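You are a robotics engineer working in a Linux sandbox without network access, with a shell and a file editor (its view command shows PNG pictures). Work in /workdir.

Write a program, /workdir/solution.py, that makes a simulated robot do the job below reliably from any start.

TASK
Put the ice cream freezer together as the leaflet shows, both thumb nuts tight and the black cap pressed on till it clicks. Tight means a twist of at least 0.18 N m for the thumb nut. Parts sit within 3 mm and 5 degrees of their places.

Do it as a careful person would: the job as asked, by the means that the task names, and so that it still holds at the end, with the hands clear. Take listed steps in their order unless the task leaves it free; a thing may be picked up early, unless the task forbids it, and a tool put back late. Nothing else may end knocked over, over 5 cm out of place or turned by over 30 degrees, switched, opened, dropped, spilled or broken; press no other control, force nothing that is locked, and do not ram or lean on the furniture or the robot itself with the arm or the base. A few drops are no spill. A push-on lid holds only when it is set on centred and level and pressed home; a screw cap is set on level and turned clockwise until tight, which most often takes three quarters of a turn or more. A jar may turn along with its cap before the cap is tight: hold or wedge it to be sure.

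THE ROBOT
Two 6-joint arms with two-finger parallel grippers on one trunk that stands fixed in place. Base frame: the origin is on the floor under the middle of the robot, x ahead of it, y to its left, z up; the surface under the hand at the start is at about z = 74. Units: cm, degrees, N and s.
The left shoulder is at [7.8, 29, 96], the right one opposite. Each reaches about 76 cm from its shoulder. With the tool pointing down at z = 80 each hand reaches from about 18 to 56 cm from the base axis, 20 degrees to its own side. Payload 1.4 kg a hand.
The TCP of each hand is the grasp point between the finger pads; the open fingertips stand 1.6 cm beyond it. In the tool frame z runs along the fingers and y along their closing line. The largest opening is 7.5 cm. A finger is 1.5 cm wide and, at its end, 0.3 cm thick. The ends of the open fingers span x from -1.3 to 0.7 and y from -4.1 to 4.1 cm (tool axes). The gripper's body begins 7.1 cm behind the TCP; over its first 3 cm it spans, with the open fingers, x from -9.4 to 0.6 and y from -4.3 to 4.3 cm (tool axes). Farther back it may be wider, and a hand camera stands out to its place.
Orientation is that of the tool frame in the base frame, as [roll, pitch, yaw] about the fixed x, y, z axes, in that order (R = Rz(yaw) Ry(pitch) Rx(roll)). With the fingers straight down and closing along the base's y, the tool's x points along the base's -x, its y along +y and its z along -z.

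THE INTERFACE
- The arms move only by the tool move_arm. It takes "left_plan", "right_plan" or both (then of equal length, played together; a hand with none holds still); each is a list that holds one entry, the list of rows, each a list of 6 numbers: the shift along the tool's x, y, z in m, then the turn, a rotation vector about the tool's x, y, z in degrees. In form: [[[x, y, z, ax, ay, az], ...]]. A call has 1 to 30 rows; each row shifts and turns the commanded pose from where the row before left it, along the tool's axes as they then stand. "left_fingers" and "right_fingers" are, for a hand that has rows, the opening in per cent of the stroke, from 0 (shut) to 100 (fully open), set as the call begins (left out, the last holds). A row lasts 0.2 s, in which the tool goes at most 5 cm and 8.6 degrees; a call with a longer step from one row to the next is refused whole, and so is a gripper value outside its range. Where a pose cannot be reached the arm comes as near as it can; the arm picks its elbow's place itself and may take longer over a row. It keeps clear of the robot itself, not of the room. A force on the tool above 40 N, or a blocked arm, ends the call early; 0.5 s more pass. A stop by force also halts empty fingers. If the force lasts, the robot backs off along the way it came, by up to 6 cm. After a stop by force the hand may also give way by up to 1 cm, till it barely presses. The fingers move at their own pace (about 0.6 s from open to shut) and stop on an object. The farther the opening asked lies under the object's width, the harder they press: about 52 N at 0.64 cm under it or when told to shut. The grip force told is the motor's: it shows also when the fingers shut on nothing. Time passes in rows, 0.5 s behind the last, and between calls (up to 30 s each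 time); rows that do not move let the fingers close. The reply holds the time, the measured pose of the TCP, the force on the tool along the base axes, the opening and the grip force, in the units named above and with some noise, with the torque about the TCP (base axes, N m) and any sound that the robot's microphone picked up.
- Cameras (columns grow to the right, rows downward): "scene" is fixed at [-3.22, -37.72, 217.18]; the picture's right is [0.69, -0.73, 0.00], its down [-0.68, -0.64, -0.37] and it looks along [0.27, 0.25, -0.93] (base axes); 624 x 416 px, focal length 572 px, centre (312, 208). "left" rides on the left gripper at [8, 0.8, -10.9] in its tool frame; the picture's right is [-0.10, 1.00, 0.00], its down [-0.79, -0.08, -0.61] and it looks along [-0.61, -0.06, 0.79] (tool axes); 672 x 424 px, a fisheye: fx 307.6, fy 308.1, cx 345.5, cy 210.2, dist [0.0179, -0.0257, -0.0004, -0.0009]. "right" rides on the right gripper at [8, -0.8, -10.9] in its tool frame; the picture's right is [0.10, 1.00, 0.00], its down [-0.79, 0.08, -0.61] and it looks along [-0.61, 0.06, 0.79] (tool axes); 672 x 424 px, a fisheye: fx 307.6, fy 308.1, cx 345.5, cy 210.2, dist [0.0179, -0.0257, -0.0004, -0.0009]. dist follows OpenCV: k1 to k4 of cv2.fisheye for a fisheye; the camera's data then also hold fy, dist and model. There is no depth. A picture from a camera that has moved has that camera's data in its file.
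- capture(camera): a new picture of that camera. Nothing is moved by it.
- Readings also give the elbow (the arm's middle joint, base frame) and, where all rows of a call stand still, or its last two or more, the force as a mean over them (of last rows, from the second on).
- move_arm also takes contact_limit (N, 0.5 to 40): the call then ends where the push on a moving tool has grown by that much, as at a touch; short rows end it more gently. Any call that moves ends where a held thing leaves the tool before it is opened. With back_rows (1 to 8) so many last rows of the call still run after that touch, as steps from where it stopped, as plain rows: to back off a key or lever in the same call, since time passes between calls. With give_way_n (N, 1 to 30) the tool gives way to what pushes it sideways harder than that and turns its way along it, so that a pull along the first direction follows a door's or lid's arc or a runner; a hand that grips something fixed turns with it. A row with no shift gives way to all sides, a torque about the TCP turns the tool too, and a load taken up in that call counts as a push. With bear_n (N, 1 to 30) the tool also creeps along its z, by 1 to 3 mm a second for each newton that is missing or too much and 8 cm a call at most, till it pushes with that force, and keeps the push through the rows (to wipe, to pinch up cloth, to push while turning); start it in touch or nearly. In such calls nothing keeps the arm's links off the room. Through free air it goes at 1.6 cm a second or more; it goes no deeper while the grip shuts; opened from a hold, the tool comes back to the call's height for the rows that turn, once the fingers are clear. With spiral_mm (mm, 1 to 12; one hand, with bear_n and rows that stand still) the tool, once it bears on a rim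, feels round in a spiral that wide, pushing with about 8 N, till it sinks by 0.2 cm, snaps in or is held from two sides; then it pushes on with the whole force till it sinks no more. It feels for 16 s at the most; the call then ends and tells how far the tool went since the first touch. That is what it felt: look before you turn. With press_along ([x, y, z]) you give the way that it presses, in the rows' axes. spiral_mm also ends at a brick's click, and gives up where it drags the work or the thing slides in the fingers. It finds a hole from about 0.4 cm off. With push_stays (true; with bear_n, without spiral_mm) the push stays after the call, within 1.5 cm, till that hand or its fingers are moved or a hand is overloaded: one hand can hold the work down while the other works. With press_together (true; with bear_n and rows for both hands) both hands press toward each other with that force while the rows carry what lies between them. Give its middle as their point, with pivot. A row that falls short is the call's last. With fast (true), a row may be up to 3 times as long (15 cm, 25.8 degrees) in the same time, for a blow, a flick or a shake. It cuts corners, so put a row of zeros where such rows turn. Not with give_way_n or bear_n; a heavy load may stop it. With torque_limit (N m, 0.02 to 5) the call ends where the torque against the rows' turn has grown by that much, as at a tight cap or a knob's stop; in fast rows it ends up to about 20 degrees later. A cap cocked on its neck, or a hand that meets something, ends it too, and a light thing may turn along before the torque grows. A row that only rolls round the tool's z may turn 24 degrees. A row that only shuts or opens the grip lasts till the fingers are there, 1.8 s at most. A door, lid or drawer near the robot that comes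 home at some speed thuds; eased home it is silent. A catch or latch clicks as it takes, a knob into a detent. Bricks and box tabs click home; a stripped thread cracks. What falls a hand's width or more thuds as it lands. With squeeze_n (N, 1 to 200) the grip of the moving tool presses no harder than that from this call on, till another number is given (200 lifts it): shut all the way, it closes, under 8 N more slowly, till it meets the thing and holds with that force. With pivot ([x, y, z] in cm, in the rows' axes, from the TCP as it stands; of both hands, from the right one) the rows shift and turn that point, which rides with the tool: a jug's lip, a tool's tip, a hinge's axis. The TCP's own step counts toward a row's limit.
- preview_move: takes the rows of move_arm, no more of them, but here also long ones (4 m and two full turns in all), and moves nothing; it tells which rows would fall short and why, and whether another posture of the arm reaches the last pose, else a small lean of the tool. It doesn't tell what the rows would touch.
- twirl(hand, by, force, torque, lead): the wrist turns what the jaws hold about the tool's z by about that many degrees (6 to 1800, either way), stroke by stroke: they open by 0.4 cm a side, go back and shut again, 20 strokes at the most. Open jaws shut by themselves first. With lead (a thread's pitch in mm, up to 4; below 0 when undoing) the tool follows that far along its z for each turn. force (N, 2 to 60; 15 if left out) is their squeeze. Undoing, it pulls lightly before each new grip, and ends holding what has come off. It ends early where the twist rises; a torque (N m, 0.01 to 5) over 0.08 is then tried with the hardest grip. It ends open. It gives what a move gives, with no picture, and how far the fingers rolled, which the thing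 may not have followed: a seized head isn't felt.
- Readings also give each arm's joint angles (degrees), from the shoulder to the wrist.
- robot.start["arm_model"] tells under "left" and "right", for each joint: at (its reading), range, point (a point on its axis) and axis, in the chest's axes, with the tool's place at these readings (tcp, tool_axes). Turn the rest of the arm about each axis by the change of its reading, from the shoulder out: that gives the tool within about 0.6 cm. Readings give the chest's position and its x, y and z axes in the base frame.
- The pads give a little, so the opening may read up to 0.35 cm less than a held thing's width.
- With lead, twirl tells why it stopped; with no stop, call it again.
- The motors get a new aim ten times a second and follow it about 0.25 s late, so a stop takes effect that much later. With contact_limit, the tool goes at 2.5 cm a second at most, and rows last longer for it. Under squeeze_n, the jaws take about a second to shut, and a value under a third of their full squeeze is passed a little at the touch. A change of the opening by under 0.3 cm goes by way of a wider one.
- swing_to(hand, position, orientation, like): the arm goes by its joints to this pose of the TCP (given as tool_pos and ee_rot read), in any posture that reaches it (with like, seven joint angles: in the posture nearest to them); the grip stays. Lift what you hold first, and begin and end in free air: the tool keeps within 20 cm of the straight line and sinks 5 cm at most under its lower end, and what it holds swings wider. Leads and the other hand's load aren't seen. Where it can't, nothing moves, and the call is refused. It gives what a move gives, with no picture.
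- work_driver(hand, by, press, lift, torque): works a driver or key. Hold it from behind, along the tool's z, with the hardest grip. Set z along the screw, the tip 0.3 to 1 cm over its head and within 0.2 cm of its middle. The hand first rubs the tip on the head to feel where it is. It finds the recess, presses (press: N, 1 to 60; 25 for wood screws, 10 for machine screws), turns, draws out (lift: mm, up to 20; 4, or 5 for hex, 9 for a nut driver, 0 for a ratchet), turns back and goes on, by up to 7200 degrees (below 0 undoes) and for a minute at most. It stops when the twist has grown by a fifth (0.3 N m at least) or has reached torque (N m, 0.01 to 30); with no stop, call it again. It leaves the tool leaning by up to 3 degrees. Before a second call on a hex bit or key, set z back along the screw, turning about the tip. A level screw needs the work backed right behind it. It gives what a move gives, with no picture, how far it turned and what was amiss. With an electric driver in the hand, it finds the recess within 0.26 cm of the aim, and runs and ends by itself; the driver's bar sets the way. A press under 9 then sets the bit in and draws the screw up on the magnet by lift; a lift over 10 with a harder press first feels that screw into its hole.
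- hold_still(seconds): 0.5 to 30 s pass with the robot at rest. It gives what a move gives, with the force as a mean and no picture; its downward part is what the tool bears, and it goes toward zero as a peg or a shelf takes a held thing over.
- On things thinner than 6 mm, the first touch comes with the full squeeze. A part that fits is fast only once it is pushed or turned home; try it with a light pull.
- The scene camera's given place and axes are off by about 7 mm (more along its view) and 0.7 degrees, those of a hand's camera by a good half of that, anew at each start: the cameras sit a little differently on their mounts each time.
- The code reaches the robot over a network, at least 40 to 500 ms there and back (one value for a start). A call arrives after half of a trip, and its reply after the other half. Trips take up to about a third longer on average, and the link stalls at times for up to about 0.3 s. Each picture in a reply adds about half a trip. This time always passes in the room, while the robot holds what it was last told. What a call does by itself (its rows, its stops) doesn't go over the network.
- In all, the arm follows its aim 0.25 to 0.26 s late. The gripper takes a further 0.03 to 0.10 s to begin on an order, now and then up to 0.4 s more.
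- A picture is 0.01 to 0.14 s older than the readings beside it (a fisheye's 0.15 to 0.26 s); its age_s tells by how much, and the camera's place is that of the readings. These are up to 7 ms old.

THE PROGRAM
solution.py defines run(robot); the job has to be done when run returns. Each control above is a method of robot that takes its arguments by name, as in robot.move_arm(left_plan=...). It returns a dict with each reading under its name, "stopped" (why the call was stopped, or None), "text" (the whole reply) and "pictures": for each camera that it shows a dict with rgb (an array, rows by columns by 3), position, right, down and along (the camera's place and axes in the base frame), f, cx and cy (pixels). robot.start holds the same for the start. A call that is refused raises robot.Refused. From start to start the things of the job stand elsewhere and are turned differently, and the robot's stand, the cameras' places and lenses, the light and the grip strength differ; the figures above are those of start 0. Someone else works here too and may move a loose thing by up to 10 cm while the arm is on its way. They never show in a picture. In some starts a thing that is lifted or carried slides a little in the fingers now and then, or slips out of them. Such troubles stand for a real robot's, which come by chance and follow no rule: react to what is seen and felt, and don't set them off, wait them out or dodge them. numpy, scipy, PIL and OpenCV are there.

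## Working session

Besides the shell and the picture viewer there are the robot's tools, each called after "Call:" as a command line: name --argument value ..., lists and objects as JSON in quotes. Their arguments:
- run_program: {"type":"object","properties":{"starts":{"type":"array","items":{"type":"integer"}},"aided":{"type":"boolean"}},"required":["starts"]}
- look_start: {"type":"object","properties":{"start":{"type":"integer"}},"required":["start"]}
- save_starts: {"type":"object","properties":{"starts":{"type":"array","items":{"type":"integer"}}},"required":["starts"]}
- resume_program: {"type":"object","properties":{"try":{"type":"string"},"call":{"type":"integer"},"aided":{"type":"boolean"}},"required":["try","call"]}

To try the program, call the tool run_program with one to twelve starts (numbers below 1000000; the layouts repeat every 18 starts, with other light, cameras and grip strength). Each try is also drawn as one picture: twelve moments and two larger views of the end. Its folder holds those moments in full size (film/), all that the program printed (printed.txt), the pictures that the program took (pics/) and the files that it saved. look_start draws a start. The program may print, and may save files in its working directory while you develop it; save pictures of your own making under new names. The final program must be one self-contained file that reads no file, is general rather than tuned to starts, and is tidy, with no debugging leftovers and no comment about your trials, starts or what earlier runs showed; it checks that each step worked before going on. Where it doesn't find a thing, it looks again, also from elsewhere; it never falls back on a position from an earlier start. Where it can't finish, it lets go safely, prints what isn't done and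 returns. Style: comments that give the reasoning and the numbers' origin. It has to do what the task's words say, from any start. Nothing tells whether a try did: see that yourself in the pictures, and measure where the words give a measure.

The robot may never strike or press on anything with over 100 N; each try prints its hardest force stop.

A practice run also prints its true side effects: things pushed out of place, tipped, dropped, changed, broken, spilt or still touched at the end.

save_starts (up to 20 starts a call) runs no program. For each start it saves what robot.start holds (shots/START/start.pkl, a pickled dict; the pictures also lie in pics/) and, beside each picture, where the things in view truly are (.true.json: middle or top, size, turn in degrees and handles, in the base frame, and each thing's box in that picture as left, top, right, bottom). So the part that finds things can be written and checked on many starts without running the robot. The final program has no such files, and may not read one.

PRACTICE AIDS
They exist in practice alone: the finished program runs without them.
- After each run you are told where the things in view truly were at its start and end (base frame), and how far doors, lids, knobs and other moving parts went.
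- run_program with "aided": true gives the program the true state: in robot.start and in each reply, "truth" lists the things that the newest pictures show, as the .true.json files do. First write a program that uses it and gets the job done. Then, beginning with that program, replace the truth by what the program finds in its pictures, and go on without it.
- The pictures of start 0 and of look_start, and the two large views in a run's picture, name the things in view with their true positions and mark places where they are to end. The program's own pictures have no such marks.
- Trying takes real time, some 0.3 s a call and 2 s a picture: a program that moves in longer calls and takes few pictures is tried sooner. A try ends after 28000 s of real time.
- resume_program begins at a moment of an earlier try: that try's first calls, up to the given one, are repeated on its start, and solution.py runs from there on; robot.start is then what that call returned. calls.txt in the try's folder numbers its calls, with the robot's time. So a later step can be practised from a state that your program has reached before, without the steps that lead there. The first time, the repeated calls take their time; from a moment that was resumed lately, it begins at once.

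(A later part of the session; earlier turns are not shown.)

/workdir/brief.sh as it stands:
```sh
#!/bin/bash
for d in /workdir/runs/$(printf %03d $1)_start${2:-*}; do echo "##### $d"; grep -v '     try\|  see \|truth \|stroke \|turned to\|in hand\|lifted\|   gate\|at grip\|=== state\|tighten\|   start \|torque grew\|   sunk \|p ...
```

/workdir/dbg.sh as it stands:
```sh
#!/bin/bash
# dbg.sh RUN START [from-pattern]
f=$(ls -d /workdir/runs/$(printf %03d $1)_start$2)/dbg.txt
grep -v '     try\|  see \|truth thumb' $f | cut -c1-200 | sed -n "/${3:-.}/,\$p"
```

```bash
cd /workdir && ./brief.sh 29 2>&1 | tail -n 150
```

```text
##### /workdir/runs/029_start10
  survey 0 missing []
PICK canister left cost 1.5 lean 32 | FIT canister cost 0.6 lean 32  | rel[0.10.020.12]True | 
PICK dasher left cost 0.4 lean 16 | FIT dasher cost 0.2 lean 16  | rel[0.14-0.010.11] | 
PICK lid left cost 0.1 lean 8 | FIT lid cost 0.0 lean 8  | rel[0.250.060.18]True | 
PICK bridge right cost 6.0 lean 40 | FIT bridge cost 3.1 lean 40  |      wiggled from 0.9581827077136005 to 0.04266373802051859
rel[0.010.020.27]True | 
PICK nut right cost 1.9 lean 24 | FIT nut cost 1.6 lean 24  | rel[0.010.580.11]True | 
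SCREW left 0 230.0 400.0   | PICK nut left cost 3.3 lean 40 | FIT nut cost 2.2 lean 39  | rel[0.070.610.15]True | 
SCREW left 32 260.0 390.0   | PICK crank right cost 12.9 lean 32 | SET DOWN crank [26.9  22.33 74.    0.   -0.   67.5 ] cost 2.1 lean 32
PICK crank left cost 1.4 lean 0 | FIT crank cost 0.7 lean 0  | rel[0.10.036.64]True | 
PICK cap left cost 0.1 lean 8 | FIT cap cost 0.0 lean 9  |    press 12 [ 0.08 -0.12  0.44] F [ 0.9 -0.2 14. ] snap
rel[0.080.020.42]True | 
DONE [('canister', True), ('dasher', True), ('lid', True), ('bridge', True), ('nut', True), ('nut', True), ('crank', True), ('cap', True)]
##### /workdir/runs/029_start12
  survey 0 missing []
PICK canister left cost 0.3 lean 16 | FIT canister cost 0.1 lean 16  | rel[0.1-0.0.05] | 
PICK dasher left cost 0.9 lean 24 | FIT dasher cost 0.5 lean 24  | rel[0.21-0.080.26] | 
PICK lid left cost 0.3 lean 16 | FIT lid cost 0.1 lean 16  | rel[0.070.010.13]True | 
PICK bridge left cost 4.4 lean 40 | FIT bridge cost 3.1 lean 40  |      wiggled from 0.9730643665048255 to 0.33810441027388194
rel[0.060.020.31]True | 
PICK nut right cost 5.4 lean 44 | FIT nut cost 2.7 lean 44  |      wiggled from 0.7534877883770648 to 0.5971531074809278
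rel[0.150.560.58]True | 
SCREW left 8 150.0 320.0   | PICK nut left cost 2.0 lean 24 | the nut left the fingers
   # 319 move_arm stopped in row 1 (left hand): the held thing left the tool; the commanded pose is now the measured one {'stopped in row 1 (left hand)': 'the held thing 
  survey 0 missing ['nut']
  survey 1 missing []
PICK nut right cost 1.9 lean 20 | FIT nut cost 1.5 lean 20  | rel[0.010.570.41]True | 
SCREW right 32 220.0 350.0   | PICK crank left cost 3.3 lean 16 | FIT crank cost 1.0 lean 16  | rel[0.040.157.48]True | 
PICK cap right cost 1.2 lean 32 |    # 508 move_arm None {'right hand out of reach, approached as far as the arm can': "row 13 (row 13: the arm would meet the robot's body; short by 1.3 cm and 0.0 degrees
the right arm was stopped: right hand out of reach, approached as far as the arm can
PICK cap right cost 1.2 lean 32 |    # 512 move_arm None {'right hand out of reach, approached as far as the arm can': "row 13 (row 13: the arm would meet the robot's body; short by 1.4 cm and 0.0 degrees
the right arm was stopped: right hand out of reach, approached as far as the arm can
PICK cap right cost 1.2 lean 32 |    # 516 move_arm None {'right hand out of reach, approached as far as the arm can': "row 13 (row 13: the arm would meet the robot's body; short by 1.4 cm and 0.0 degrees
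the right arm was stopped: right hand out of reach, approached as far as the arm can
PICK cap right cost 1.2 lean 32 |    # 520 move_arm None {'right hand out of reach, approached as far as the arm can': "row 13 (row 13: the arm would meet the robot's body; short by 1.5 cm and 0.0 degrees
the right arm was stopped: right hand out of reach, approached as far as the arm can
PICK cap right cost 1.2 lean 32 |    # 524 move_arm None {'right hand out of reach, approached as far as the arm can': "row 13 (row 13: the arm would meet the robot's body; short by 1.5 cm and 0.0 degrees
the right arm was stopped: right hand out of reach, approached as far as the arm can
PICK cap right cost 1.2 lean 32 |    # 528 move_arm None {'right hand out of reach, approached as far as the arm can': "row 13 (row 13: the arm would meet the robot's body; short by 1.5 cm and 0.0 degrees
the right arm was stopped: right hand out of reach, approached as far as the arm can
PICK cap right cost 1.2 lean 32 |    # 532 move_arm None {'right hand out of reach, approached as far as the arm can': "row 13 (row 13: the arm would meet the robot's body; short by 1.5 cm and 0.0 degrees
the right arm was stopped: right hand out of reach, approached as far as the arm can
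PICK cap right cost 1.2 lean 32 |    # 536 move_arm None {'right hand out of reach, approached as far as the arm can': "row 13 (row 13: the arm would meet the robot's body; short by 1.4 cm and 0.0 degrees
the right arm was stopped: right hand out of reach, approached as far as the arm can
PICK cap right cost 1.2 lean 32 |    # 540 move_arm None {'right hand out of reach, approached as far as the arm can': "row 13 (row 13: the arm would meet the robot's body; short by 1.5 cm and 0.0 degrees
the right arm was stopped: right hand out of reach, approached as far as the arm can
PICK cap right cost 1.2 lean 32 |    # 544 move_arm None {'right hand out of reach, approached as far as the arm can': "row 13 (row 13: the arm would meet the robot's body; short by 1.5 cm and 0.0 degrees
the right arm was stopped: right hand out of reach, approached as far as the arm can
PICK cap right cost 1.2 lean 32 |    # 548 move_arm None {'right hand out of reach, approached as far as the arm can': "row 13 (row 13: the arm would meet the robot's body; short by 1.5 cm and 0.0 degrees
the right arm was stopped: right hand out of reach, approached as far as the arm can
PICK cap right cost 1.2 lean 32 |    # 552 move_arm None {'right hand out of reach, approached as far as the arm can': "row 13 (row 13: the arm would meet the robot's body; short by 1.4 cm and 0.0 degrees
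the right arm was stopped: right hand out of reach, approached as far as the arm can
PICK cap right cost 1.2 lean 32 |    # 556 move_arm None {'right hand out of reach, approached as far as the arm can': "row 13 (row 13: the arm would meet the robot's body; short by 1.5 cm and 0.0 degrees
the right arm was stopped: right hand out of reach, approached as far as the arm can
PICK cap right cost 1.2 lean 32 |    # 560 move_arm None {'right hand out of reach, approached as far as the arm can': "row 13 (row 13: the arm would meet the robot's body; short by 1.4 cm and 0.0 degrees
the right arm was stopped: right hand out of reach, approached as far as the arm can
DONE [('canister', True), ('dasher', True), ('lid', True), ('bridge', True), ('nut', True), ('nut', True), ('crank', True), ('cap', False)]
##### /workdir/runs/029_start16
  survey 0 missing ['nut']
  survey 1 missing []
PICK canister left cost 0.2 lean 8 | FIT canister cost 0.0 lean 8  | rel[0.160.020.21]True | 
PICK dasher left cost 0.1 lean 8 | FIT dasher cost 0.1 lean 8  | rel[0.17-0.060.44] | 
PICK lid left cost 0.1 lean 8 | FIT lid cost 0.0 lean 8  | rel[0.190.020.2] | 
PICK bridge right cost 2.7 lean 24 | FIT bridge cost 1.8 lean 24  |      wiggled from 0.9722616973274221 to 1.7334222825562442
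rel[0.150.030.09]True | 
PICK nut left cost 1.0 lean 0 | FIT nut cost 0.9 lean 1  | rel[0.030.670.48]True | 
SCREW left 0 140.0 310.0   | PICK nut left cost 1.8 lean 16 | FIT nut cost 1.2 lean 16  | rel[0.050.670.27]True | 
SCREW left 0 175.0 345.0   | PICK crank left cost 1.6 lean 24 | FIT crank cost 1.1 lean 24  |      wiggled from 2.2232369019857288 to 1.4187025897157213
     wiggled from 1.307555401928795 to 0.4861563068848511
rel[0.190.267.9] | 
PICK cap left cost 0.7 lean 24 | FIT cap cost 0.3 lean 24  | rel[0.24-0.030.99] | 
DONE [('canister', True), ('dasher', True), ('lid', True), ('bridge', True), ('nut', True), ('nut', True), ('crank', True), ('cap', True)]
##### /workdir/runs/029_start17
  survey 0 missing []
PICK canister left cost 0.5 lean 20 | FIT canister cost 0.2 lean 20  | rel[0.14-0.0.04] | 
PICK dasher left cost 0.8 lean 24 | FIT dasher cost 0.4 lean 24  | rel[0.230.0.24]True | 
PICK lid left cost 0.3 lean 16 | FIT lid cost 0.1 lean 16  | rel[0.20.020.27]True | 
PICK bridge right cost 3.1 lean 24 | FIT bridge cost 1.6 lean 24  |      wiggled from 1.7310920097767273 to 1.0778440529922726
     wiggled from 1.0723364187076463 to 0.18161617955186315
rel[0.080.160.22]True | 
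PICK nut left cost 1.3 lean 0 |    route short by -0.6263171699725895
   route short by -0.6265589314828751
FIT nut cost 1.0 lean 0  |    route short by -0.11139905419014862
rel[0.050.650.4] | 
SCREW left 8 145.0 315.0   | PICK nut right cost 2.5 lean 8 | FIT nut cost 1.9 lean 8  | rel[0.020.720.45]True | 
SCREW right 16 210.0 360.0   | PICK crank right cost 1.6 lean 24 | FIT crank cost 0.7 lean 24  | rel[0.010.217.89]True | 
PICK cap right cost 0.7 lean 24 | FIT cap cost 0.4 lean 25  |    press 12 [ 0.12 -0.2   0.64] F [-1.3  0.6 13.7] snap
rel[0.060.090.53]True | 
DONE [('canister', True), ('dasher', True), ('lid', True), ('bridge', True), ('nut', True), ('nut', True), ('crank', True), ('cap', True)]
##### /workdir/runs/029_start26
  survey 0 missing []
PICK canister left cost 0.5 lean 20 | FIT canister cost 0.2 lean 20  | rel[0.120.020.1] | 
PICK dasher left cost 0.8 lean 24 | FIT dasher cost 0.4 lean 24  | rel[0.110.040.08]True | 
PICK lid left cost 0.4 lean 16 | FIT lid cost 0.2 lean 16  | rel[0.090.030.09]True | 
PICK bridge left cost 6.0 lean 48 |    route short by -0.4993237925810672
   route short by -0.49445911030962786
FIT bridge cost 3.2 lean 48  | rel[0.070.050.36]True | 
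PICK nut left cost 1.2 lean 8 | FIT nut cost 1.0 lean 8  | rel[0.020.660.05]True | 
SCREW left 8 300.0 470.0   |    # 292 move_arm stopped in row 14 (left hand): the held thing left the tool; the commanded pose is now the measured one {'stopped in row 14 (left hand)': 'the held thin
PICK nut left cost 2.8 lean 36 | FIT nut cost 2.1 lean 36  |    # 322 move_arm stopped in row 9 (left hand): the held thing left the tool; the commanded pose is now the measured one {'stopped in row 9 (left hand)': 'the held thing 
the nut left the fingers
  survey 0 missing ['nut']
  survey 1 missing []
PICK nut left cost 4.8 lean 32 | FIT nut cost 2.2 lean 32  | rel[0.110.70.36]True | 
SCREW left 48 320.0 420.0   | PICK crank left cost 1.6 lean 24 | FIT crank cost 1.0 lean 24  |      wiggled from 1.3396834175915302 to 0.5477512585364792
rel[0.040.25.9] | 
PICK cap left cost 0.4 lean 16 | FIT cap cost 0.2 lean 16  | rel[0.180.051.88]True | 
DONE [('canister', True), ('dasher', True), ('lid', True), ('bridge', True), ('nut', True), ('nut', True), ('crank', True), ('cap', True)]
##### /workdir/runs/029_start29
  survey 0 missing []
PICK canister left cost 2.5 lean 44 | FIT canister cost 1.1 lean 43  | rel[0.21-0.0.18] | 
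PICK dasher left cost 0.3 lean 8 | FIT dasher cost 0.1 lean 8  | rel[0.080.030.23]True | 
PICK lid left cost 0.4 lean 16 | FIT lid cost 0.1 lean 16  | rel[0.290.020.03]True | 
PICK bridge right cost 6.3 lean 48 | FIT bridge cost 2.4 lean 48  |      wiggled from 0.9637208156320405 to 0.46258507810987837
rel[0.10.030.6] | 
PICK nut left cost 3.8 lean 44 | FIT nut cost 2.5 lean 43  |    route short by -0.5557956956770433
rel[0.010.60.37]True | 
SCREW left 0 155.0 325.0   | PICK nut left cost 1.6 lean 20 | the nut is not where it was
  survey 0 missing ['nut']
  survey 1 missing []
PICK nut left cost 1.0 lean 0 | FIT nut cost 1.0 lean 0  | rel[0.060.640.32]True | 
SCREW left 0 185.0 355.0   | PICK crank left cost 0.1 lean 0 | FIT crank cost 0.0 lean 0  | rel[0.140.16.6] | 
PICK cap left cost 0.4 lean 16 | FIT cap cost 0.1 lean 16  |    press 12 [ 0.05 -0.14  0.81] F [ 1.4  0.9 14.2] snap
rel[0.080.080.64]True | 
DONE [('canister', True), ('dasher', True), ('lid', True), ('bridge', True), ('nut', True), ('nut', True), ('crank', True), ('cap', True)]
```

```bash
cd /workdir && ./dbg.sh 29 12 '^PICK cap' | head -n 150
```

```text
PICK cap right cost 1.2 lean 32 [ 32.63 -26.56  76.  ]
   # 508 move_arm None {'right hand out of reach, approached as far as the arm can': "row 13 (row 13: the arm would meet the robot's body; short by 1.3 cm and 0.0 degrees)"}
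the right arm was stopped: right hand out of reach, approached as far as the arm can
PICK cap right cost 1.2 lean 32 [ 32.63 -26.56  76.  ]
   # 512 move_arm None {'right hand out of reach, approached as far as the arm can': "row 13 (row 13: the arm would meet the robot's body; short by 1.4 cm and 0.0 degrees)"}
the right arm was stopped: right hand out of reach, approached as far as the arm can
PICK cap right cost 1.2 lean 32 [ 32.62 -26.56  76.  ]
   # 516 move_arm None {'right hand out of reach, approached as far as the arm can': "row 13 (row 13: the arm would meet the robot's body; short by 1.4 cm and 0.0 degrees)"}
the right arm was stopped: right hand out of reach, approached as far as the arm can
PICK cap right cost 1.2 lean 32 [ 32.63 -26.56  76.  ]
   # 520 move_arm None {'right hand out of reach, approached as far as the arm can': "row 13 (row 13: the arm would meet the robot's body; short by 1.5 cm and 0.0 degrees)"}
the right arm was stopped: right hand out of reach, approached as far as the arm can
PICK cap right cost 1.2 lean 32 [ 32.63 -26.56  76.  ]
   # 524 move_arm None {'right hand out of reach, approached as far as the arm can': "row 13 (row 13: the arm would meet the robot's body; short by 1.5 cm and 0.0 degrees)"}
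the right arm was stopped: right hand out of reach, approached as far as the arm can
PICK cap right cost 1.2 lean 32 [ 32.63 -26.56  76.  ]
   # 528 move_arm None {'right hand out of reach, approached as far as the arm can': "row 13 (row 13: the arm would meet the robot's body; short by 1.5 cm and 0.0 degrees)"}
the right arm was stopped: right hand out of reach, approached as far as the arm can
PICK cap right cost 1.2 lean 32 [ 32.63 -26.56  76.  ]
   # 532 move_arm None {'right hand out of reach, approached as far as the arm can': "row 13 (row 13: the arm would meet the robot's body; short by 1.5 cm and 0.0 degrees)"}
the right arm was stopped: right hand out of reach, approached as far as the arm can
PICK cap right cost 1.2 lean 32 [ 32.63 -26.55  76.  ]
   # 536 move_arm None {'right hand out of reach, approached as far as the arm can': "row 13 (row 13: the arm would meet the robot's body; short by 1.4 cm and 0.0 degrees)"}
the right arm was stopped: right hand out of reach, approached as far as the arm can
PICK cap right cost 1.2 lean 32 [ 32.63 -26.55  76.  ]
   # 540 move_arm None {'right hand out of reach, approached as far as the arm can': "row 13 (row 13: the arm would meet the robot's body; short by 1.5 cm and 0.0 degrees)"}
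the right arm was stopped: right hand out of reach, approached as far as the arm can
PICK cap right cost 1.2 lean 32 [ 32.63 -26.55  76.  ]
   # 544 move_arm None {'right hand out of reach, approached as far as the arm can': "row 13 (row 13: the arm would meet the robot's body; short by 1.5 cm and 0.0 degrees)"}
the right arm was stopped: right hand out of reach, approached as far as the arm can
PICK cap right cost 1.2 lean 32 [ 32.64 -26.55  76.  ]
   # 548 move_arm None {'right hand out of reach, approached as far as the arm can': "row 13 (row 13: the arm would meet the robot's body; short by 1.5 cm and 0.0 degrees)"}
the right arm was stopped: right hand out of reach, approached as far as the arm can
PICK cap right cost 1.2 lean 32 [ 32.64 -26.55  76.  ]
   # 552 move_arm None {'right hand out of reach, approached as far as the arm can': "row 13 (row 13: the arm would meet the robot's body; short by 1.4 cm and 0.0 degrees)"}
the right arm was stopped: right hand out of reach, approached as far as the arm can
PICK cap right cost 1.2 lean 32 [ 32.64 -26.55  76.  ]
   # 556 move_arm None {'right hand out of reach, approached as far as the arm can': "row 13 (row 13: the arm would meet the robot's body; short by 1.5 cm and 0.0 degrees)"}
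the right arm was stopped: right hand out of reach, approached as far as the arm can
PICK cap right cost 1.2 lean 32 [ 32.64 -26.55  76.  ]
   # 560 move_arm None {'right hand out of reach, approached as far as the arm can': "row 13 (row 13: the arm would meet the robot's body; short by 1.4 cm and 0.0 degrees)"}
the right arm was stopped: right hand out of reach, approached as far as the arm can
=== state cap7 at call 561
DONE [('canister', True), ('dasher', True), ('lid', True), ('bridge', True), ('nut', True), ('nut', True), ('crank', True), ('cap', False)]
```

View /workdir/runs/029_start12/film.png

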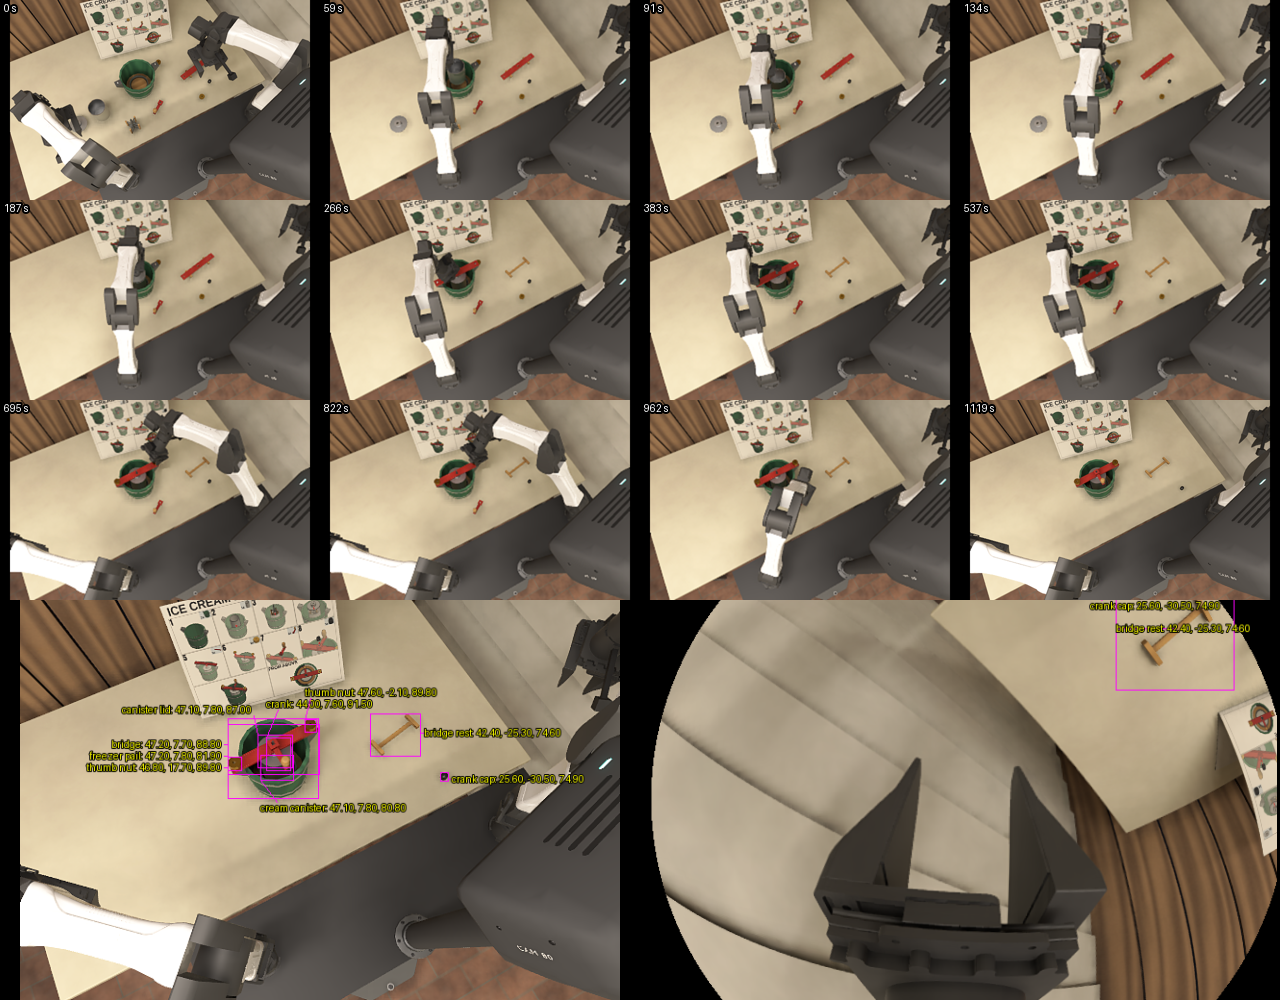

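```bash
cd /workdir && wc -l src/*.py && cat src/plan.py
```

```text
   246 src/arm.py
    40 src/ba.py
    90 src/belief.py
    67 src/devbase.py
    52 src/e1.py
    47 src/e10.py
    33 src/e11.py
    54 src/e2.py
    30 src/e3.py
     9 src/e4.py
    17 src/e5.py
    15 src/e6.py
    12 src/e7.py
    16 src/e8.py
    16 src/e9.py
    37 src/ecommon.py
    22 src/errfit.py
    42 src/exp_base.py
    81 src/find.py
   156 src/geom.py
   566 src/job.py
   105 src/kinds.py
     5 src/m1.py
    50 src/parts.py
   281 src/plan.py
    80 src/search.py
    54 src/shapes0.py
    29 src/shapes1.py
    28 src/shapes2.py
   313 src/vis.py
   191 src/vis0.py
  2784 total
TRUNK_FRONT, TRUNK_TOP = 13.5, 97.0  # the arms refuse to bring a hand closer to their stand
SPOTS = np.array([(x, y, TABLE + 2.0) for x in range(28, 54, 5) for y in range(-25, 45, 5)])  # for setting a part down
DETOUR = 10.0  # the cost of setting a part down and taking it anew

Hold = namedtuple('Hold', 'cost arm grip tool')


@cache
def hand_dots(width):
    """Points on the hand at this opening, and the room that each should keep: errors of
    pose and of steering grow with the distance from the fingertips."""
    fingers = Mesh(*finger_pieces(width, tip=1.6))
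    fine, coarse = fingers.dots(0.4), np.vstack([fingers.cloud, Mesh(PALM, *WRIST).dots(1.4)])
    dots = np.vstack([fine[fine[:, 2] > -1.5], coarse[coarse[:, 2] <= -1.5]])
    return dots, np.minimum(0.2 + 0.22 * (1.6 - dots[:, 2]), 1.6)


def distances(points, obstacles, most, floor=TABLE):
    """From each point to the table, the robot's trunk or the obstacles (mesh, pose), up to most."""
    trunk = np.maximum(points[:, 0] - TRUNK_FRONT, points[:, 2] - TRUNK_TOP)
    least = np.minimum(np.minimum(points[:, 2] - floor, trunk), most)
    low, high = points.min(axis=0), points.max(axis=0)
    for mesh, T in obstacles:
        middle = apply(T, mesh.middle)
        if np.linalg.norm(np.clip(middle, low, high) - middle) < mesh.radius + most:
            local = (points - T[:3, 3]) @ T[:3, :3]
            near = np.all(np.abs(local - mesh.middle) < mesh.half + most, axis=1)
            if near.any():
                least[near] = np.minimum(least[near], mesh.tree.query(local[near], distance_upper_bound=most)[0])
    return least


def hand_room(T, width, obstacles):
    """The share, up to 1, that the hand at T keeps of the room that it should."""
    dots, margins = hand_dots(round(width, 1))
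    return min(1, np.min(distances(apply(T, dots), obstacles, 1.6) / margins))


@cache
def fits_round(kind, grip):
    """Whether the slightly opened hand keeps clear of the part itself."""
    return kind.mesh.tree.query(apply(grip.tool, hand_dots(round(grip.width + 1.0, 1))[0]), distance_upper_bound=1)[0].min() > 0.17


def strain(arm, T, lift, least=3):
    """A cost for working at each tool pose and up to lift cm above it; inf out of reach."""
    q, slack = arm.posture(T)
    slack = np.minimum(slack, arm.slack(shifted(T, Z * lift)) + 1)
    lean = np.degrees(np.arccos(np.clip(-T[..., 2, 2], -1, 1)))
    cost = (np.maximum(0, 12 - slack) / 6) ** 2 + ((q[..., 4] - 90) / 40) ** 2 + (q[..., 5] / 90) ** 2 + (np.maximum(0, 55 - q[..., 2]) / 20) ** 2
    return np.where(slack > least, cost + (lean / 42) ** 2 + 0.5 * (T[..., 2, 0] > 0.05), np.inf)


def easiest(choices, lift, opening, obstacles, sure=1.0):
    """Of the choices (holds with many tool poses and a cost for each) the one that is easiest to reach
    with room for the hand, opened by so much; or None. sure scales the margins that it must keep."""
    costs = [(cost, hold, T) for hold in choices for cost, T in zip(hold.cost + strain(hold.arm, hold.tool, lift, 3 * sure), hold.tool) if cost < np.inf]
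    best = None
    for cost, hold, T in sorted(costs, key=lambda c: c[0]):
        if best and cost >= best.cost - 0.2:
            break
        free = 1
        for up in np.r_[0, np.arange(1.5, min(lift, 6), 2)]:
            free = min(free, hand_room(shifted(T, Z * up), hold.grip.width + opening, obstacles))
            if free <= 0.5 * sure:
                break
        cost += 20 * (1 - free) ** 2
        if free > 0.5 * sure and not (best and cost >= best.cost):
            best = Hold(cost, hold.arm, hold.grip, T)
    return best


def on_rest(kind, grip, rest, tilts):
    """The tool poses, with their costs, at which the grip holds the part on the table in that rest, or
    tipped about the closing line by one of the tilts so that it falls into the rest when let go."""
    dots, margins = hand_dots(round(grip.width + 2, 1))
    tools, costs = [], []
    for T in rest @ kind.alike:
        line = (T @ grip.tool)[:3, 1]
        if abs(line[2]) < 0.26:
            ways = []
            for tilt in tilts:
                tool = kind.on_table(pose(R=rot(line * tilt)) @ T) @ grip.tool
                free = min(1, np.min((dots @ tool[2, :3] + tool[2, 3] - TABLE) / margins))
                if free > 0.55:
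                    ways.append((20 * (1 - free) ** 2 + (tilt / 6) ** 2 + (line[2] / 0.13) ** 2, tool))
            for cost, tool in sorted(ways, key=lambda w: w[0])[:1]:
                tools.append(tool)
                costs.append(cost)
    return np.array(tools).reshape(-1, 4, 4), np.array(costs)


def outward(arm, point):
    return np.degrees(np.arctan2(*(point - arm.chain.base)[1::-1]))


def raised(arm, T, height, blend, load):
    """A pose that the arm reaches, up and back from T, with the lowest of the load's points (tool
    axes) at the height. blend: 0 goes straight up, 1 back along the fingers."""
    back = unit((1 - blend) * Z - blend * T[:3, 2])
    away = heading(outward(arm, T[:3, 3]))
    for extra in np.arange(0, 12):
        for inward in (1, -1):  # far out the hand must lean more and draw in, near the trunk the opposite
            U = shifted(turned(T, np.cross(away, Z) * 4 * extra * inward, T[:3, 3]), -away * extra * inward)
            U = shifted(U, back * max(0, height - apply(U, load)[:, 2].min()) / back[2])
            if arm.slack(U) > 4 and hand_room(U, 7.5, []) > 0.9:
                return U
    return None


def joint_path(arm, start, poses):
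    """Readings through these true poses, straight in the joints' angles, so within reach all along."""
    path = [start]
    for T in poses:
        first, last = path[-1], arm.joints_for(T)
        count = int(np.abs((last - first) / [4, 4, 4.5, 5, 5.5, 7]).max()) + 1
        path += [first + (last - first) * (i + 1) / count for i in range(count)]
    return path[1:]


class Planner:
    """Chooses arms, grips and ways."""

    def __init__(self, rig):
        self.rig = rig

    def named(self, name):
        return next(p for p in self.rig.parts if p.name == name)

    def held(self, arm):
        return next((p for p in self.rig.parts if p.holder is arm), None)

    def obstacles(self, *but):
        return [(p.mesh, p.pose()) for p in self.rig.parts if p.seen and p not in but and not isinstance(p.holder, Arm)]

    def seats(self, part):
        """The poses at which the part is home, and a cost for each."""
        kind, pail = part.kind, self.named('pail').pose()
        if part.name == 'crank':  # it goes on the dasher's square; the leaflet shows it across the bridge
            yaws = wrap(yaw_of(inv(pail) @ self.named('dasher').pose()), 90) + np.arange(0, 360, 90)
            return np.array([pail @ upright(Z * kind.seat, yaw) for yaw in yaws]), np.array([3.0, 0, 3, 0])
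        return pail @ pose([part.stud, 0, kind.seat]) @ kind.alike, np.zeros(kind.turns)

    def at_seat(self, part, arm, grip, sure=1.0):
        seats, costs = self.seats(part)
        tools = seats @ grip.tool
        if part.name == 'nut':  # with the wrist wound back, for a long first stroke
            costs = costs + 1.5 + np.clip(arm.posture(tools)[0][:, 5], -90, 90) / 60
        return easiest([Hold(costs + grip.cost, arm, grip, tools)], part.kind.lift(), 1, self.obstacles(part), sure) if grip.final else None

    def holds(self, part):
        return [(arm, grip) for arm in self.rig.arms for grip in part.kind.grips if fits_round(part.kind, grip)]

    def finishes(self, part):
        """All holds in which the part can be set in its place."""
        return {(arm, grip): hold for arm, grip in self.holds(part) if (hold := self.at_seat(part, arm, grip))}

    def takes(self, part, sure=1.0):
        """All holds in which the part can be taken from where it is."""
        poses, others = part.pose() @ part.kind.alike, self.obstacles(part)
        lift = 4 if part.holder is None else max(4, part.kind.lift())
        return [hold for arm, grip in self.holds(part) if (hold := easiest([Hold(0, arm, grip, poses @ grip.tool)], lift, 2, others, sure))]

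    def plan(self, part, patient):
        """The hold in which to take the part, and whether it is to go straight to its place from there."""
        finishes, takes = self.finishes(part), self.takes(part) or self.takes(part, 0.4)
        cost, best = min(((h.cost + finishes[h.arm, h.grip].cost, h) for h in takes if (h.arm, h.grip) in finishes), key=lambda c: c[0], default=(np.inf, None))
        if takes and (best is None or patient and cost > DETOUR + 4):
            put = self.relay(part, [h._replace(cost=h.cost + h.grip.cost) for h in takes], finishes)
            if put and put.cost + DETOUR < cost:
                return next(h for h in takes if (h.arm, h.grip) == (put.arm, put.grip))._replace(cost=put.cost + DETOUR), False
        if best is None:
            raise Trouble('no hand can take the %s' % part.name)
        return best._replace(cost=cost), True

    def relay(self, part, takes, finishes):
        """Where and how to set the part down, in one of the holds given, so that the next hold does better:
        one that reaches its place or, for a fallen part, one that turns it further upright."""
        kind, others, best = part.kind, self.obstacles(part), None
        rests = [rest for rest in kind.rests if apply(rest, kind.mesh.points)[:, 2].min() < TABLE + 0.1]
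        tilts = range(-12, 13, 4) if len(rests) > 1 else [0]
        for rest in rests:
            stage = round(tilt_of(rest) / 90)
            onward = [*finishes.values()] + [Hold(DETOUR * (stage + 0.5) + costs.min(), arm, grip, None) for arm, grip in self.holds(part) for lower in rests
                                 if round(tilt_of(lower) / 90) == stage - 1 and len(costs := on_rest(kind, grip, lower, tilts)[1])]
            radius = np.linalg.norm(apply(rest, kind.mesh.points)[:, :2], axis=1).max()
            room = distances(SPOTS, others, radius + 6, floor=0) - radius
            yaws = np.arange(0, 360 / kind.turns if stage != 1 else 360, 22.5)
            places = np.array([upright([*spot[:2], 0], yaw) for spot in SPOTS[room > 1.5] for yaw in yaws]).reshape(-1, 4, 4)
            legs = [[hold._replace(cost=hold.cost + costs, tool=tools) for hold in holds for tools, costs in [on_rest(kind, hold.grip, rest, ways)] if len(tools)]
                    for holds, ways in ((takes, tilts), (onward, [0]))]
            if not legs[0] or not len(places):
                continue
            # Where no next hold is in sight, setting the part down is still better than holding on.
            bounds = [np.min([np.full(len(places), most), *((h.cost + strain(h.arm, places[:, None] @ h.tool, 4)).min(axis=1) for h in leg)], axis=0)
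                      for leg, most in zip(legs, (np.inf, 10 * DETOUR))]
            crowding = np.repeat(6 - room[room > 1.5], len(yaws)) / 2
            for i in np.argsort(sum(bounds) + crowding)[:40]:
                if sum(bounds)[i] + crowding[i] >= (best.cost - 0.5 if best else np.inf):
                    break
                put, take = (easiest([h._replace(tool=places[i] @ h.tool) for h in leg], 4, 2, others) for leg in legs)
                if put:
                    put = put._replace(cost=put.cost + (take.cost if take else 10 * DETOUR) + crowding[i])
                    best = put if not best or put.cost < best.cost else best
        return best

    def way_for(self, part, far):
        """A slide of the pail by so far that lets a hand get at the part, and the hold for it; or None.
        It goes sideways or toward the robot, as the leaflet stands behind."""
        pail, best = self.named('pail'), (np.inf, None)
        here, holds = pail.local, self.takes(pail)
        loose = self.obstacles(pail, *(p for p in self.rig.parts if p.holder))
        for by in (heading(way) * far for way in range(90, 271, 30)):
            clear = all(distances(apply(shifted(here, by * t), pail.mesh.cloud), loose, 2, floor=0).min() > 1.5 for t in (0.3, 0.65, 1))
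            if clear and (here[:3, 3] + by)[0] > 35:  # nearer than that the arms are cramped over it
                pail.local = shifted(here, by)
                cost = min((hold.cost for hold in self.takes(part)), default=np.inf)
                for hold in holds if cost < np.inf else ():
                    T = shifted(hold.tool, by)
                    # Pulled or pushed in line with its middle, the pail does not turn.
                    total = cost + hold.cost + strain(hold.arm, T, 4) + 2 * abs(unit(by) @ np.cross(Z, hold.tool[:3, 1]))
                    if total < best[0] and hand_room(T, 3, loose) > 0.7:
                        best = total, (by, hold)
                pail.local = here
        return best[1]

    def load(self, arm):
        """Points (tool axes) of the hand and of what it holds."""
        part = self.held(arm)
        if part is None:
            return np.vstack([hand_dots(7.5)[0][::3], hand_dots(3.0)[0][::3]])
        return np.vstack([hand_dots(round(arm.width, 1))[0][::2], apply(part.local, part.mesh.cloud)])

    def top(self):
        """A height that clears everything, found or not: the pail and the dasher are 16 cm tall."""
        return max([TABLE + 16] + [apply(T, mesh.points)[:, 2].max() for mesh, T in self.obstacles()]) + 2.5

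    def route(self, arm, goal):
        """Readings of a way to the goal that passes over everything: (up and across, down). A hand that
        cannot go up, as from under one of the pail's ears, first steps aside."""
        dots, obstacles, start = self.load(arm), self.obstacles(), arm.pose()

        def room(T):
            return distances(apply(T, dots), obstacles, 2.0).min()

        ends, best = [(room(T), T) for T in (start, goal)], (-np.inf, None)
        sides = [T for way in range(0, 360, 45) if arm.slack(T := shifted(start, 3 * heading(way) + Z)) > 0]
        for steps in ([], sorted(sides, key=room)[-1:]):
            for height, first, last in [(self.top() + up, a, b) for up in (0, 4) for a, b in ((0.3, 0.8), (0, 0.3), (0, 0), (0.6, 0), (0.8, 1), (1, 0.4))]:
                vias = [*steps, raised(arm, [start, *steps][-1], height, first, dots), raised(arm, goal, height, last, dots)]
                if any(T is None for T in vias):
                    continue
                across = joint_path(arm, arm.q, vias)
                down = joint_path(arm, across[-1], [goal])
                # The room asked for grows from what there is at either end to 1.8 cm.
                spare = min(room(T) - min(1.8, *(end + 0.15 * gap(T, U)[0] - 0.3 for end, U in ends)) for T in map(arm.pose_at, across + down))
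                best = max(best, (spare, (across, down)), key=lambda b: b[0])
                if spare >= 0:
                    break
            if best[0] > -1.2:
                if best[0] < 0: print('   route short by', best[0])  # dev
                return best[1]
        raise Trouble('no clear way for the %s hand' % arm.side)

    def lookout(self, point, eyes=()):
        """An arm and a pose over everything from which its camera sees the point, away from these places."""
        best, obstacles = (np.inf, None, None), self.obstacles()
        for arm in (arm for arm in self.rig.arms if not self.held(arm)):
            for yaw, lean, far in [(a, b, c) for a in range(-90, 91, 30) for b in (-10, 10, 30, 45) for c in (26, 33, 40, 48)]:
                R = hand_down(outward(arm, point) + yaw, lean)
                ray = R @ unit(np.array([-0.3, 0, 1]))  # the fingers leave the picture's upper part free
                eye = point - ray * far
                T = pose(eye - R @ arm.camera.local[:3, 3], R)
                cost = far / 8 + float(strain(arm, T, 0, 6)) + 3 * (lean > 30) + 8 * any(np.linalg.norm(eye - e) < 9 for e in eyes)
                if cost < best[0]:
                    dots = apply(T, hand_dots(7.5)[0])
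                    # The leaflet stands behind the parts and is taller than they are.
                    if dots[:, 2].min() > self.top() and dots[:, 0].max() < 64 and hand_room(T, 7.5, []) == 1:
                        cost += 20 * (first_hit(ray[None], [(mesh, shifted(U, -eye)) for mesh, U in obstacles])[0] < far - 5)
                        best = min(best, (cost, arm, T), key=lambda b: b[0])
        return best[1:]
```

```bash
cd /workdir && cat src/arm.py
```

```text
class Trouble(Exception):
    """A step did not work out."""


class Arm:
    """One arm. Its readings come from the motors; the true joint angles differ from them by an
    offset, a sag under the hand's weight, play in the gears and a small wobble, and its foot sits
    a little askew. All of that is estimated."""

    def __init__(self, rig, side):
        self.rig, self.side, belief = rig, side, rig.belief
        start = rig.robot.start
        self.chain = Chain(start['arm_model'][side], np.array(start['chest position']))
        self.foot = Thing(belief, side + ' foot', None, None, pose(self.chain.base), doubt(0.7, (0.9, 0.9, 0)))
        self.slot = belief.claim(self, np.r_[1.2, 1, 1, 2.5, 2.5, 2.5, np.repeat([0.25, 0.03, WOBBLE], 6)])
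        self.errors = np.r_[np.zeros(6), SAG, PLAY, np.zeros(6)]
        self.play, self.q, self.width, self.halted = np.zeros(6), None, None, False
        self.hand = Thing(belief, side + ' hand', None, self)
        self.read(start)
        self.aim, self.bias, self.way = self.reading, np.zeros(6), np.zeros(6)
        self.mount = inv(self.reading) @ View(start['pictures'][side]).pose
        self.camera = Thing(belief, side + ' camera', None, self, self.mount, doubt(0.6, 0.35))

    def read(self, reply):
        side = self.side
        self.reading = pose(reply[side + '_tool_pos'], Rotation.from_euler('xyz', reply[side + '_ee_rot'], degrees=True).as_matrix())
        self.force, self.torque = np.array(reply[side + '_contact_force']), np.array(reply[side + '_ft_torque'])
        self.grip = reply[side + '_gripper_force']
        if self.width != reply[side + '_gripper_width']:
            self.width = reply[side + '_gripper_width']
            self.fingers = Mesh(*finger_pieces(self.width), PALM)
            self.hand.mesh = Mesh(*finger_pieces(self.width), PALM, *WRIST)
        # The pose is told more finely than the joint angles, so these are worked back from it.
        told, q = np.array(reply[side + '_joint angles'])[self.chain.used], self.chain.inverse(self.reading)
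        q = q if np.abs(q - told).max() < 1 else told
        travel = np.zeros(6) if self.q is None else q - self.q
        travel = np.sign(travel) * np.maximum(np.abs(travel) - 0.06, 0)  # less the readings' noise
        self.q, self.play = q, np.clip(self.play - travel / 0.15, -1, 1)
        keep = np.r_[np.ones(18), np.exp(-np.abs(travel) / 0.7)]
        belief = self.rig.belief
        self.errors = self.errors * keep
        belief.P[self.slot] *= keep[:, None]
        belief.P[:, self.slot] *= keep
        belief.loosen(self.slot, np.r_[0.01 * np.sqrt(np.abs(travel)), np.zeros(12), WOBBLE * np.sqrt(1 - keep[18:] ** 2)])
        self.absorb(0)

    def basis(self, q):
        """The joints' errors (degrees) per unit of each unknown."""
        T, points, axes = self.chain.links(q)
        lever = np.sum(axes * np.cross(apply(T, [-3.5, 0, -9.5]) - points, -Z), axis=1)
        return np.hstack([np.eye(6), np.diag(lever / 30), np.diag(self.play), np.eye(6)])

    def absorb(self, change):
        self.errors = self.errors + change
        B = self.basis(self.q)
        self.skew = self.foot.pose() @ pose(-self.chain.base)
        T, points, axes = self.chain.links(self.q + B @ self.errors)
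        self.true = self.skew @ T
        self.screws = adjoint(self.skew) @ np.radians(np.vstack([np.cross(points, axes).T, axes.T])) @ B

    def pose(self):
        return self.true

    def rates(self):
        J = self.foot.rates()
        J[:, self.slot] = self.screws
        return J

    def pose_at(self, q):
        """Where the tool truly is at these readings."""
        return self.skew @ self.chain.forward(q + self.basis(q) @ self.errors)

    def joints_for(self, T):
        """The readings at which the tool is truly at T."""
        q = self.chain.inverse(inv(self.skew) @ T)
        if np.isnan(q).any():
            raise Trouble('a pose lies beyond the %s arm' % self.side)
        return q - self.basis(q - self.errors[:6]) @ self.errors

    def posture(self, T):
        """For one pose or many: the readings there, roughly, and how many degrees they keep from the
        nearest joint limit (below 0: out of reach)."""
        q = np.nan_to_num(self.chain.inverse(inv(self.skew) @ T), nan=-999) - self.errors[:6]
        # The elbow is straight at 14 degrees; near that the arm cannot be steered outward.
        return q, np.minimum(np.minimum(q - self.chain.low, self.chain.high - q).min(axis=-1), (q[..., 2] - 22) / 2)

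    def slack(self, T):
        return self.posture(T)[1]

    def bodies(self):
        """The hand and, as stout blocks, the links: (mesh, pose)."""
        joints = apply(self.skew, self.chain.links(self.q)[1])
        corners = block(*[(-4.3, 4.3)] * 3, 'black')[0]
        links = Mesh(*(solid(np.vstack([a + corners, b + corners]), 'black') for a, b in zip(joints, joints[1:])))
        return [(self.hand.mesh, self.pose()), (links, np.eye(4))]

    def send(self, aims, fingers=None, **options):
        """Plays these commanded poses, a row each, or more where the step is too long for one."""
        if fingers is not None:
            options[self.side + '_fingers'] = float(np.clip(100 * fingers / 7.5, 0, 100))
        poses = [self.aim]
        for T in aims:
            start, (far, angle) = poses[-1], gap(poses[-1], T)
            count = int(max(1, np.ceil(far / 4.8), np.ceil(angle / 8.4)))
            poses += [between(start, T, (i + 1) / count) for i in range(count)]
        for first in range(0, len(poses) - 1, 30):
            some = poses[first:first + 31]
            rows = [[float(v) for v in (*step[:3, 3] / 100, *rotvec(step))] for step in (inv(A) @ B for A, B in zip(some, some[1:]))]
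            reply = self.rig.call('move_arm', **{self.side + '_plan': [rows]}, **options)
            self.halted = reply['stopped'] or next((key for key in reply if 'out of reach' in key), None)
            self.aim = self.reading if self.halted else some[-1]
            if self.halted:
                break

    def follow(self, path, rest=2, free=True, push=0.0, **options):
        """Takes the joints through these readings. Friction makes each joint trail its command by
        a dead band, so the command leads by that much in the way the joint goes. What is left
        over at the end of a free move (the load, a command that a stop has shifted) is learnt.
        push: the command leads by so much more that the tool presses straight down with this force."""
        T, points, axes = self.chain.links(path[-1])
        lead = np.degrees(np.sum(axes * np.cross((T[:3, 3] - points) / 100, -Z * push), axis=1) / STIFFNESS)
        aims, last, way = [], self.q - lead, self.way.copy()
        for q in path:
            way, last = np.clip(way + (q - last) / 0.12, -1, 1), q
            aims.append(self.chain.forward(q + self.bias + DEAD_BAND * way + lead))
        self.send(aims + aims[-1:] * rest, **options)
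        self.way = way
        if free and not self.halted:
            # Loads account for 2 degrees at most. More would come from a touch, and press ever harder.
            self.bias = np.clip(self.bias + 0.6 * np.clip(path[-1] - self.q, -1.5, 1.5) * np.abs(way), -2.2, 2.2)

    def ease(self):
        """Stops pressing on anything, so that the hand does not spring away when it lets go."""
        self.way = np.zeros(6)
        self.follow([self.q], free=False)

    def jaws(self, width, squeeze=200):
        self.send([self.aim] * 2, fingers=width, squeeze_n=squeeze)

    def line(self, poses, pace):
        """The readings along straight lines through these true poses, pace cm apart at most."""
        path, last = [], self.pose()
        for T in poses:
            far, angle = gap(last, T)
            count = int(max(1, np.ceil(far / pace), np.ceil(angle / min(6, 2 * pace + 2))))
            path += [self.joints_for(between(last, T, (i + 1) / count)) for i in range(count)]
            last = T
        return path

    def glide(self, *poses, pace=3.0, **options):
        self.follow(self.line(poses, pace), **options)


DEAD_BAND = np.array([0.14, 0.8, 0.38, 0.32, 0.24, 0.24])  # degrees, from slow sweeps of each joint
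STIFFNESS = np.array([80, 80, 80, 14, 10, 10])  # N m per radian, from pressing on the table
# Fitted to camera poses all over the table: degrees per 30 cm of the hand's lever, and half the play.
SAG, PLAY = np.array([0, 0.35, 0, 0.9, 1.1, 0.1]), np.array([0.14, 0.04, 0, 0, 0.06, 0.04])
WOBBLE = 0.08  # degrees that a joint may lie off after a move, beyond what is modelled


class Rig:
    """The robot, with both arms, its cameras and what is known of them."""

    def __init__(self, robot):
        self.robot, self.belief, self.parts, self.tables, self.heard = robot, Belief(), [], {}, ''
        self.left, self.right = self.arms = [Arm(self, 'left'), Arm(self, 'right')]
        self.scene = Thing(self.belief, 'scene camera', None, None, View(robot.start['pictures']['scene']).pose, doubt((0.7, 0.7, 1.5), 0.7))

    def call(self, name, **arguments):
        try:
            reply = getattr(self.robot, name)(**arguments)
        except self.robot.Refused as refusal:
            raise Trouble('the robot refused a move: %s' % refusal)
        self.heard += str(reply.get('heard', ''))
        for arm in self.arms:
            arm.read(reply)
        return reply

    def other(self, arm):
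        return self.arms[arm is self.left]

    def view(self, arm, pictures=None):
        """A picture from the arm's camera or (None) the scene's, with the robot itself masked out."""
        name = arm.side if arm else 'scene'
        view = View((pictures or self.robot.capture(camera=name)['pictures'])[name])
        view.arm, view.camera, view.whole = arm, arm.camera if arm else self.scene, view.free
        C = inv(view.camera.pose())
        bodies = [body for other in self.arms for body in ([(arm.fingers, arm.pose())] if other is arm else other.bodies())]
        view.free = view.free * (cv2.dilate(sum(shadow(view, mesh, C @ T) for mesh, T in bodies), np.ones((7, 7), np.uint8)) == 0)
        if name not in self.tables:
            self.tables[name] = table_colour(view)
        view.table = self.tables[name]
        return view

    def kept(self, view):
        """Lets the view stay of use when the arm has moved on: the filter keeps where its camera was."""
        if view.arm:
            view.camera = Thing(self.belief, 'earlier camera', None, view.camera)
            view.camera.pass_to(None)
        return view

    def hiders(self, view, thing):
        """What may stand between the camera and the thing, as (mesh, pose in the camera)."""
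        C = inv(view.camera.pose())
        middle = apply(C @ thing.pose(), thing.mesh.middle)
        found = []
        for other in self.parts:
            if other is not thing and other.seen:
                U = C @ other.pose()
                m = apply(U, other.mesh.middle)
                along = np.clip(m @ unit(middle), 0, np.linalg.norm(middle))
                if np.linalg.norm(m - along * unit(middle)) < other.mesh.radius + thing.mesh.radius:
                    found.append((other.mesh, U))
        return found

    def sight(self, view, thing, jumps=(), need=0.55):
        """Looks for the thing where it is believed to be, and takes in what the picture shows. jumps:
        covariances of sudden moves that it may have made; one counts if it explains the picture
        clearly better. Gives the fit; its 'good' tells whether the thing was there."""
        camera = view.camera
        H = self.belief.against(thing, camera)
        T, S, others = inv(camera.pose()) @ thing.pose(), self.belief.covariance(H), self.hiders(view, thing)
        fit, leap = Fit(view, thing.mesh, T, S, others), 0
        for jump in jumps:
            if fit.support > 0.85 and fit.surprise < 3:
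                break
            wide = Fit(view, thing.mesh, T, S + jump, others)
            if wide.support > fit.support + 0.06 or (fit.surprise > 4.5 and wide.support > fit.support - 0.02):
                fit, leap = wide, jump
        fit.good, fit.leapt = fit.support >= need and fit.surprise < 6, np.any(leap)
        if fit.good:
            self.belief.P[thing.slot, thing.slot] += leap
            self.belief.settle(H, fit.motion, fit.information)
        return fit

    def calibrate(self, view):
        """The fingers' outline in the camera's own picture tells how it sits on its mount."""
        arm, free = view.arm, view.free
        view.free, view.maps = view.whole.copy(), {}
        view.free[285:] = 0  # lower down the picture shows the palm, which is modelled only roughly
        H = self.belief.against(arm.hand, arm.camera)
        fit = Fit(view, arm.fingers, inv(arm.camera.local), self.belief.covariance(H), rims_only=True)
        if fit.support > 0.5:
            self.belief.settle(H, fit.motion, fit.information)
        view.free, view.maps = free, {}
        return fit
```

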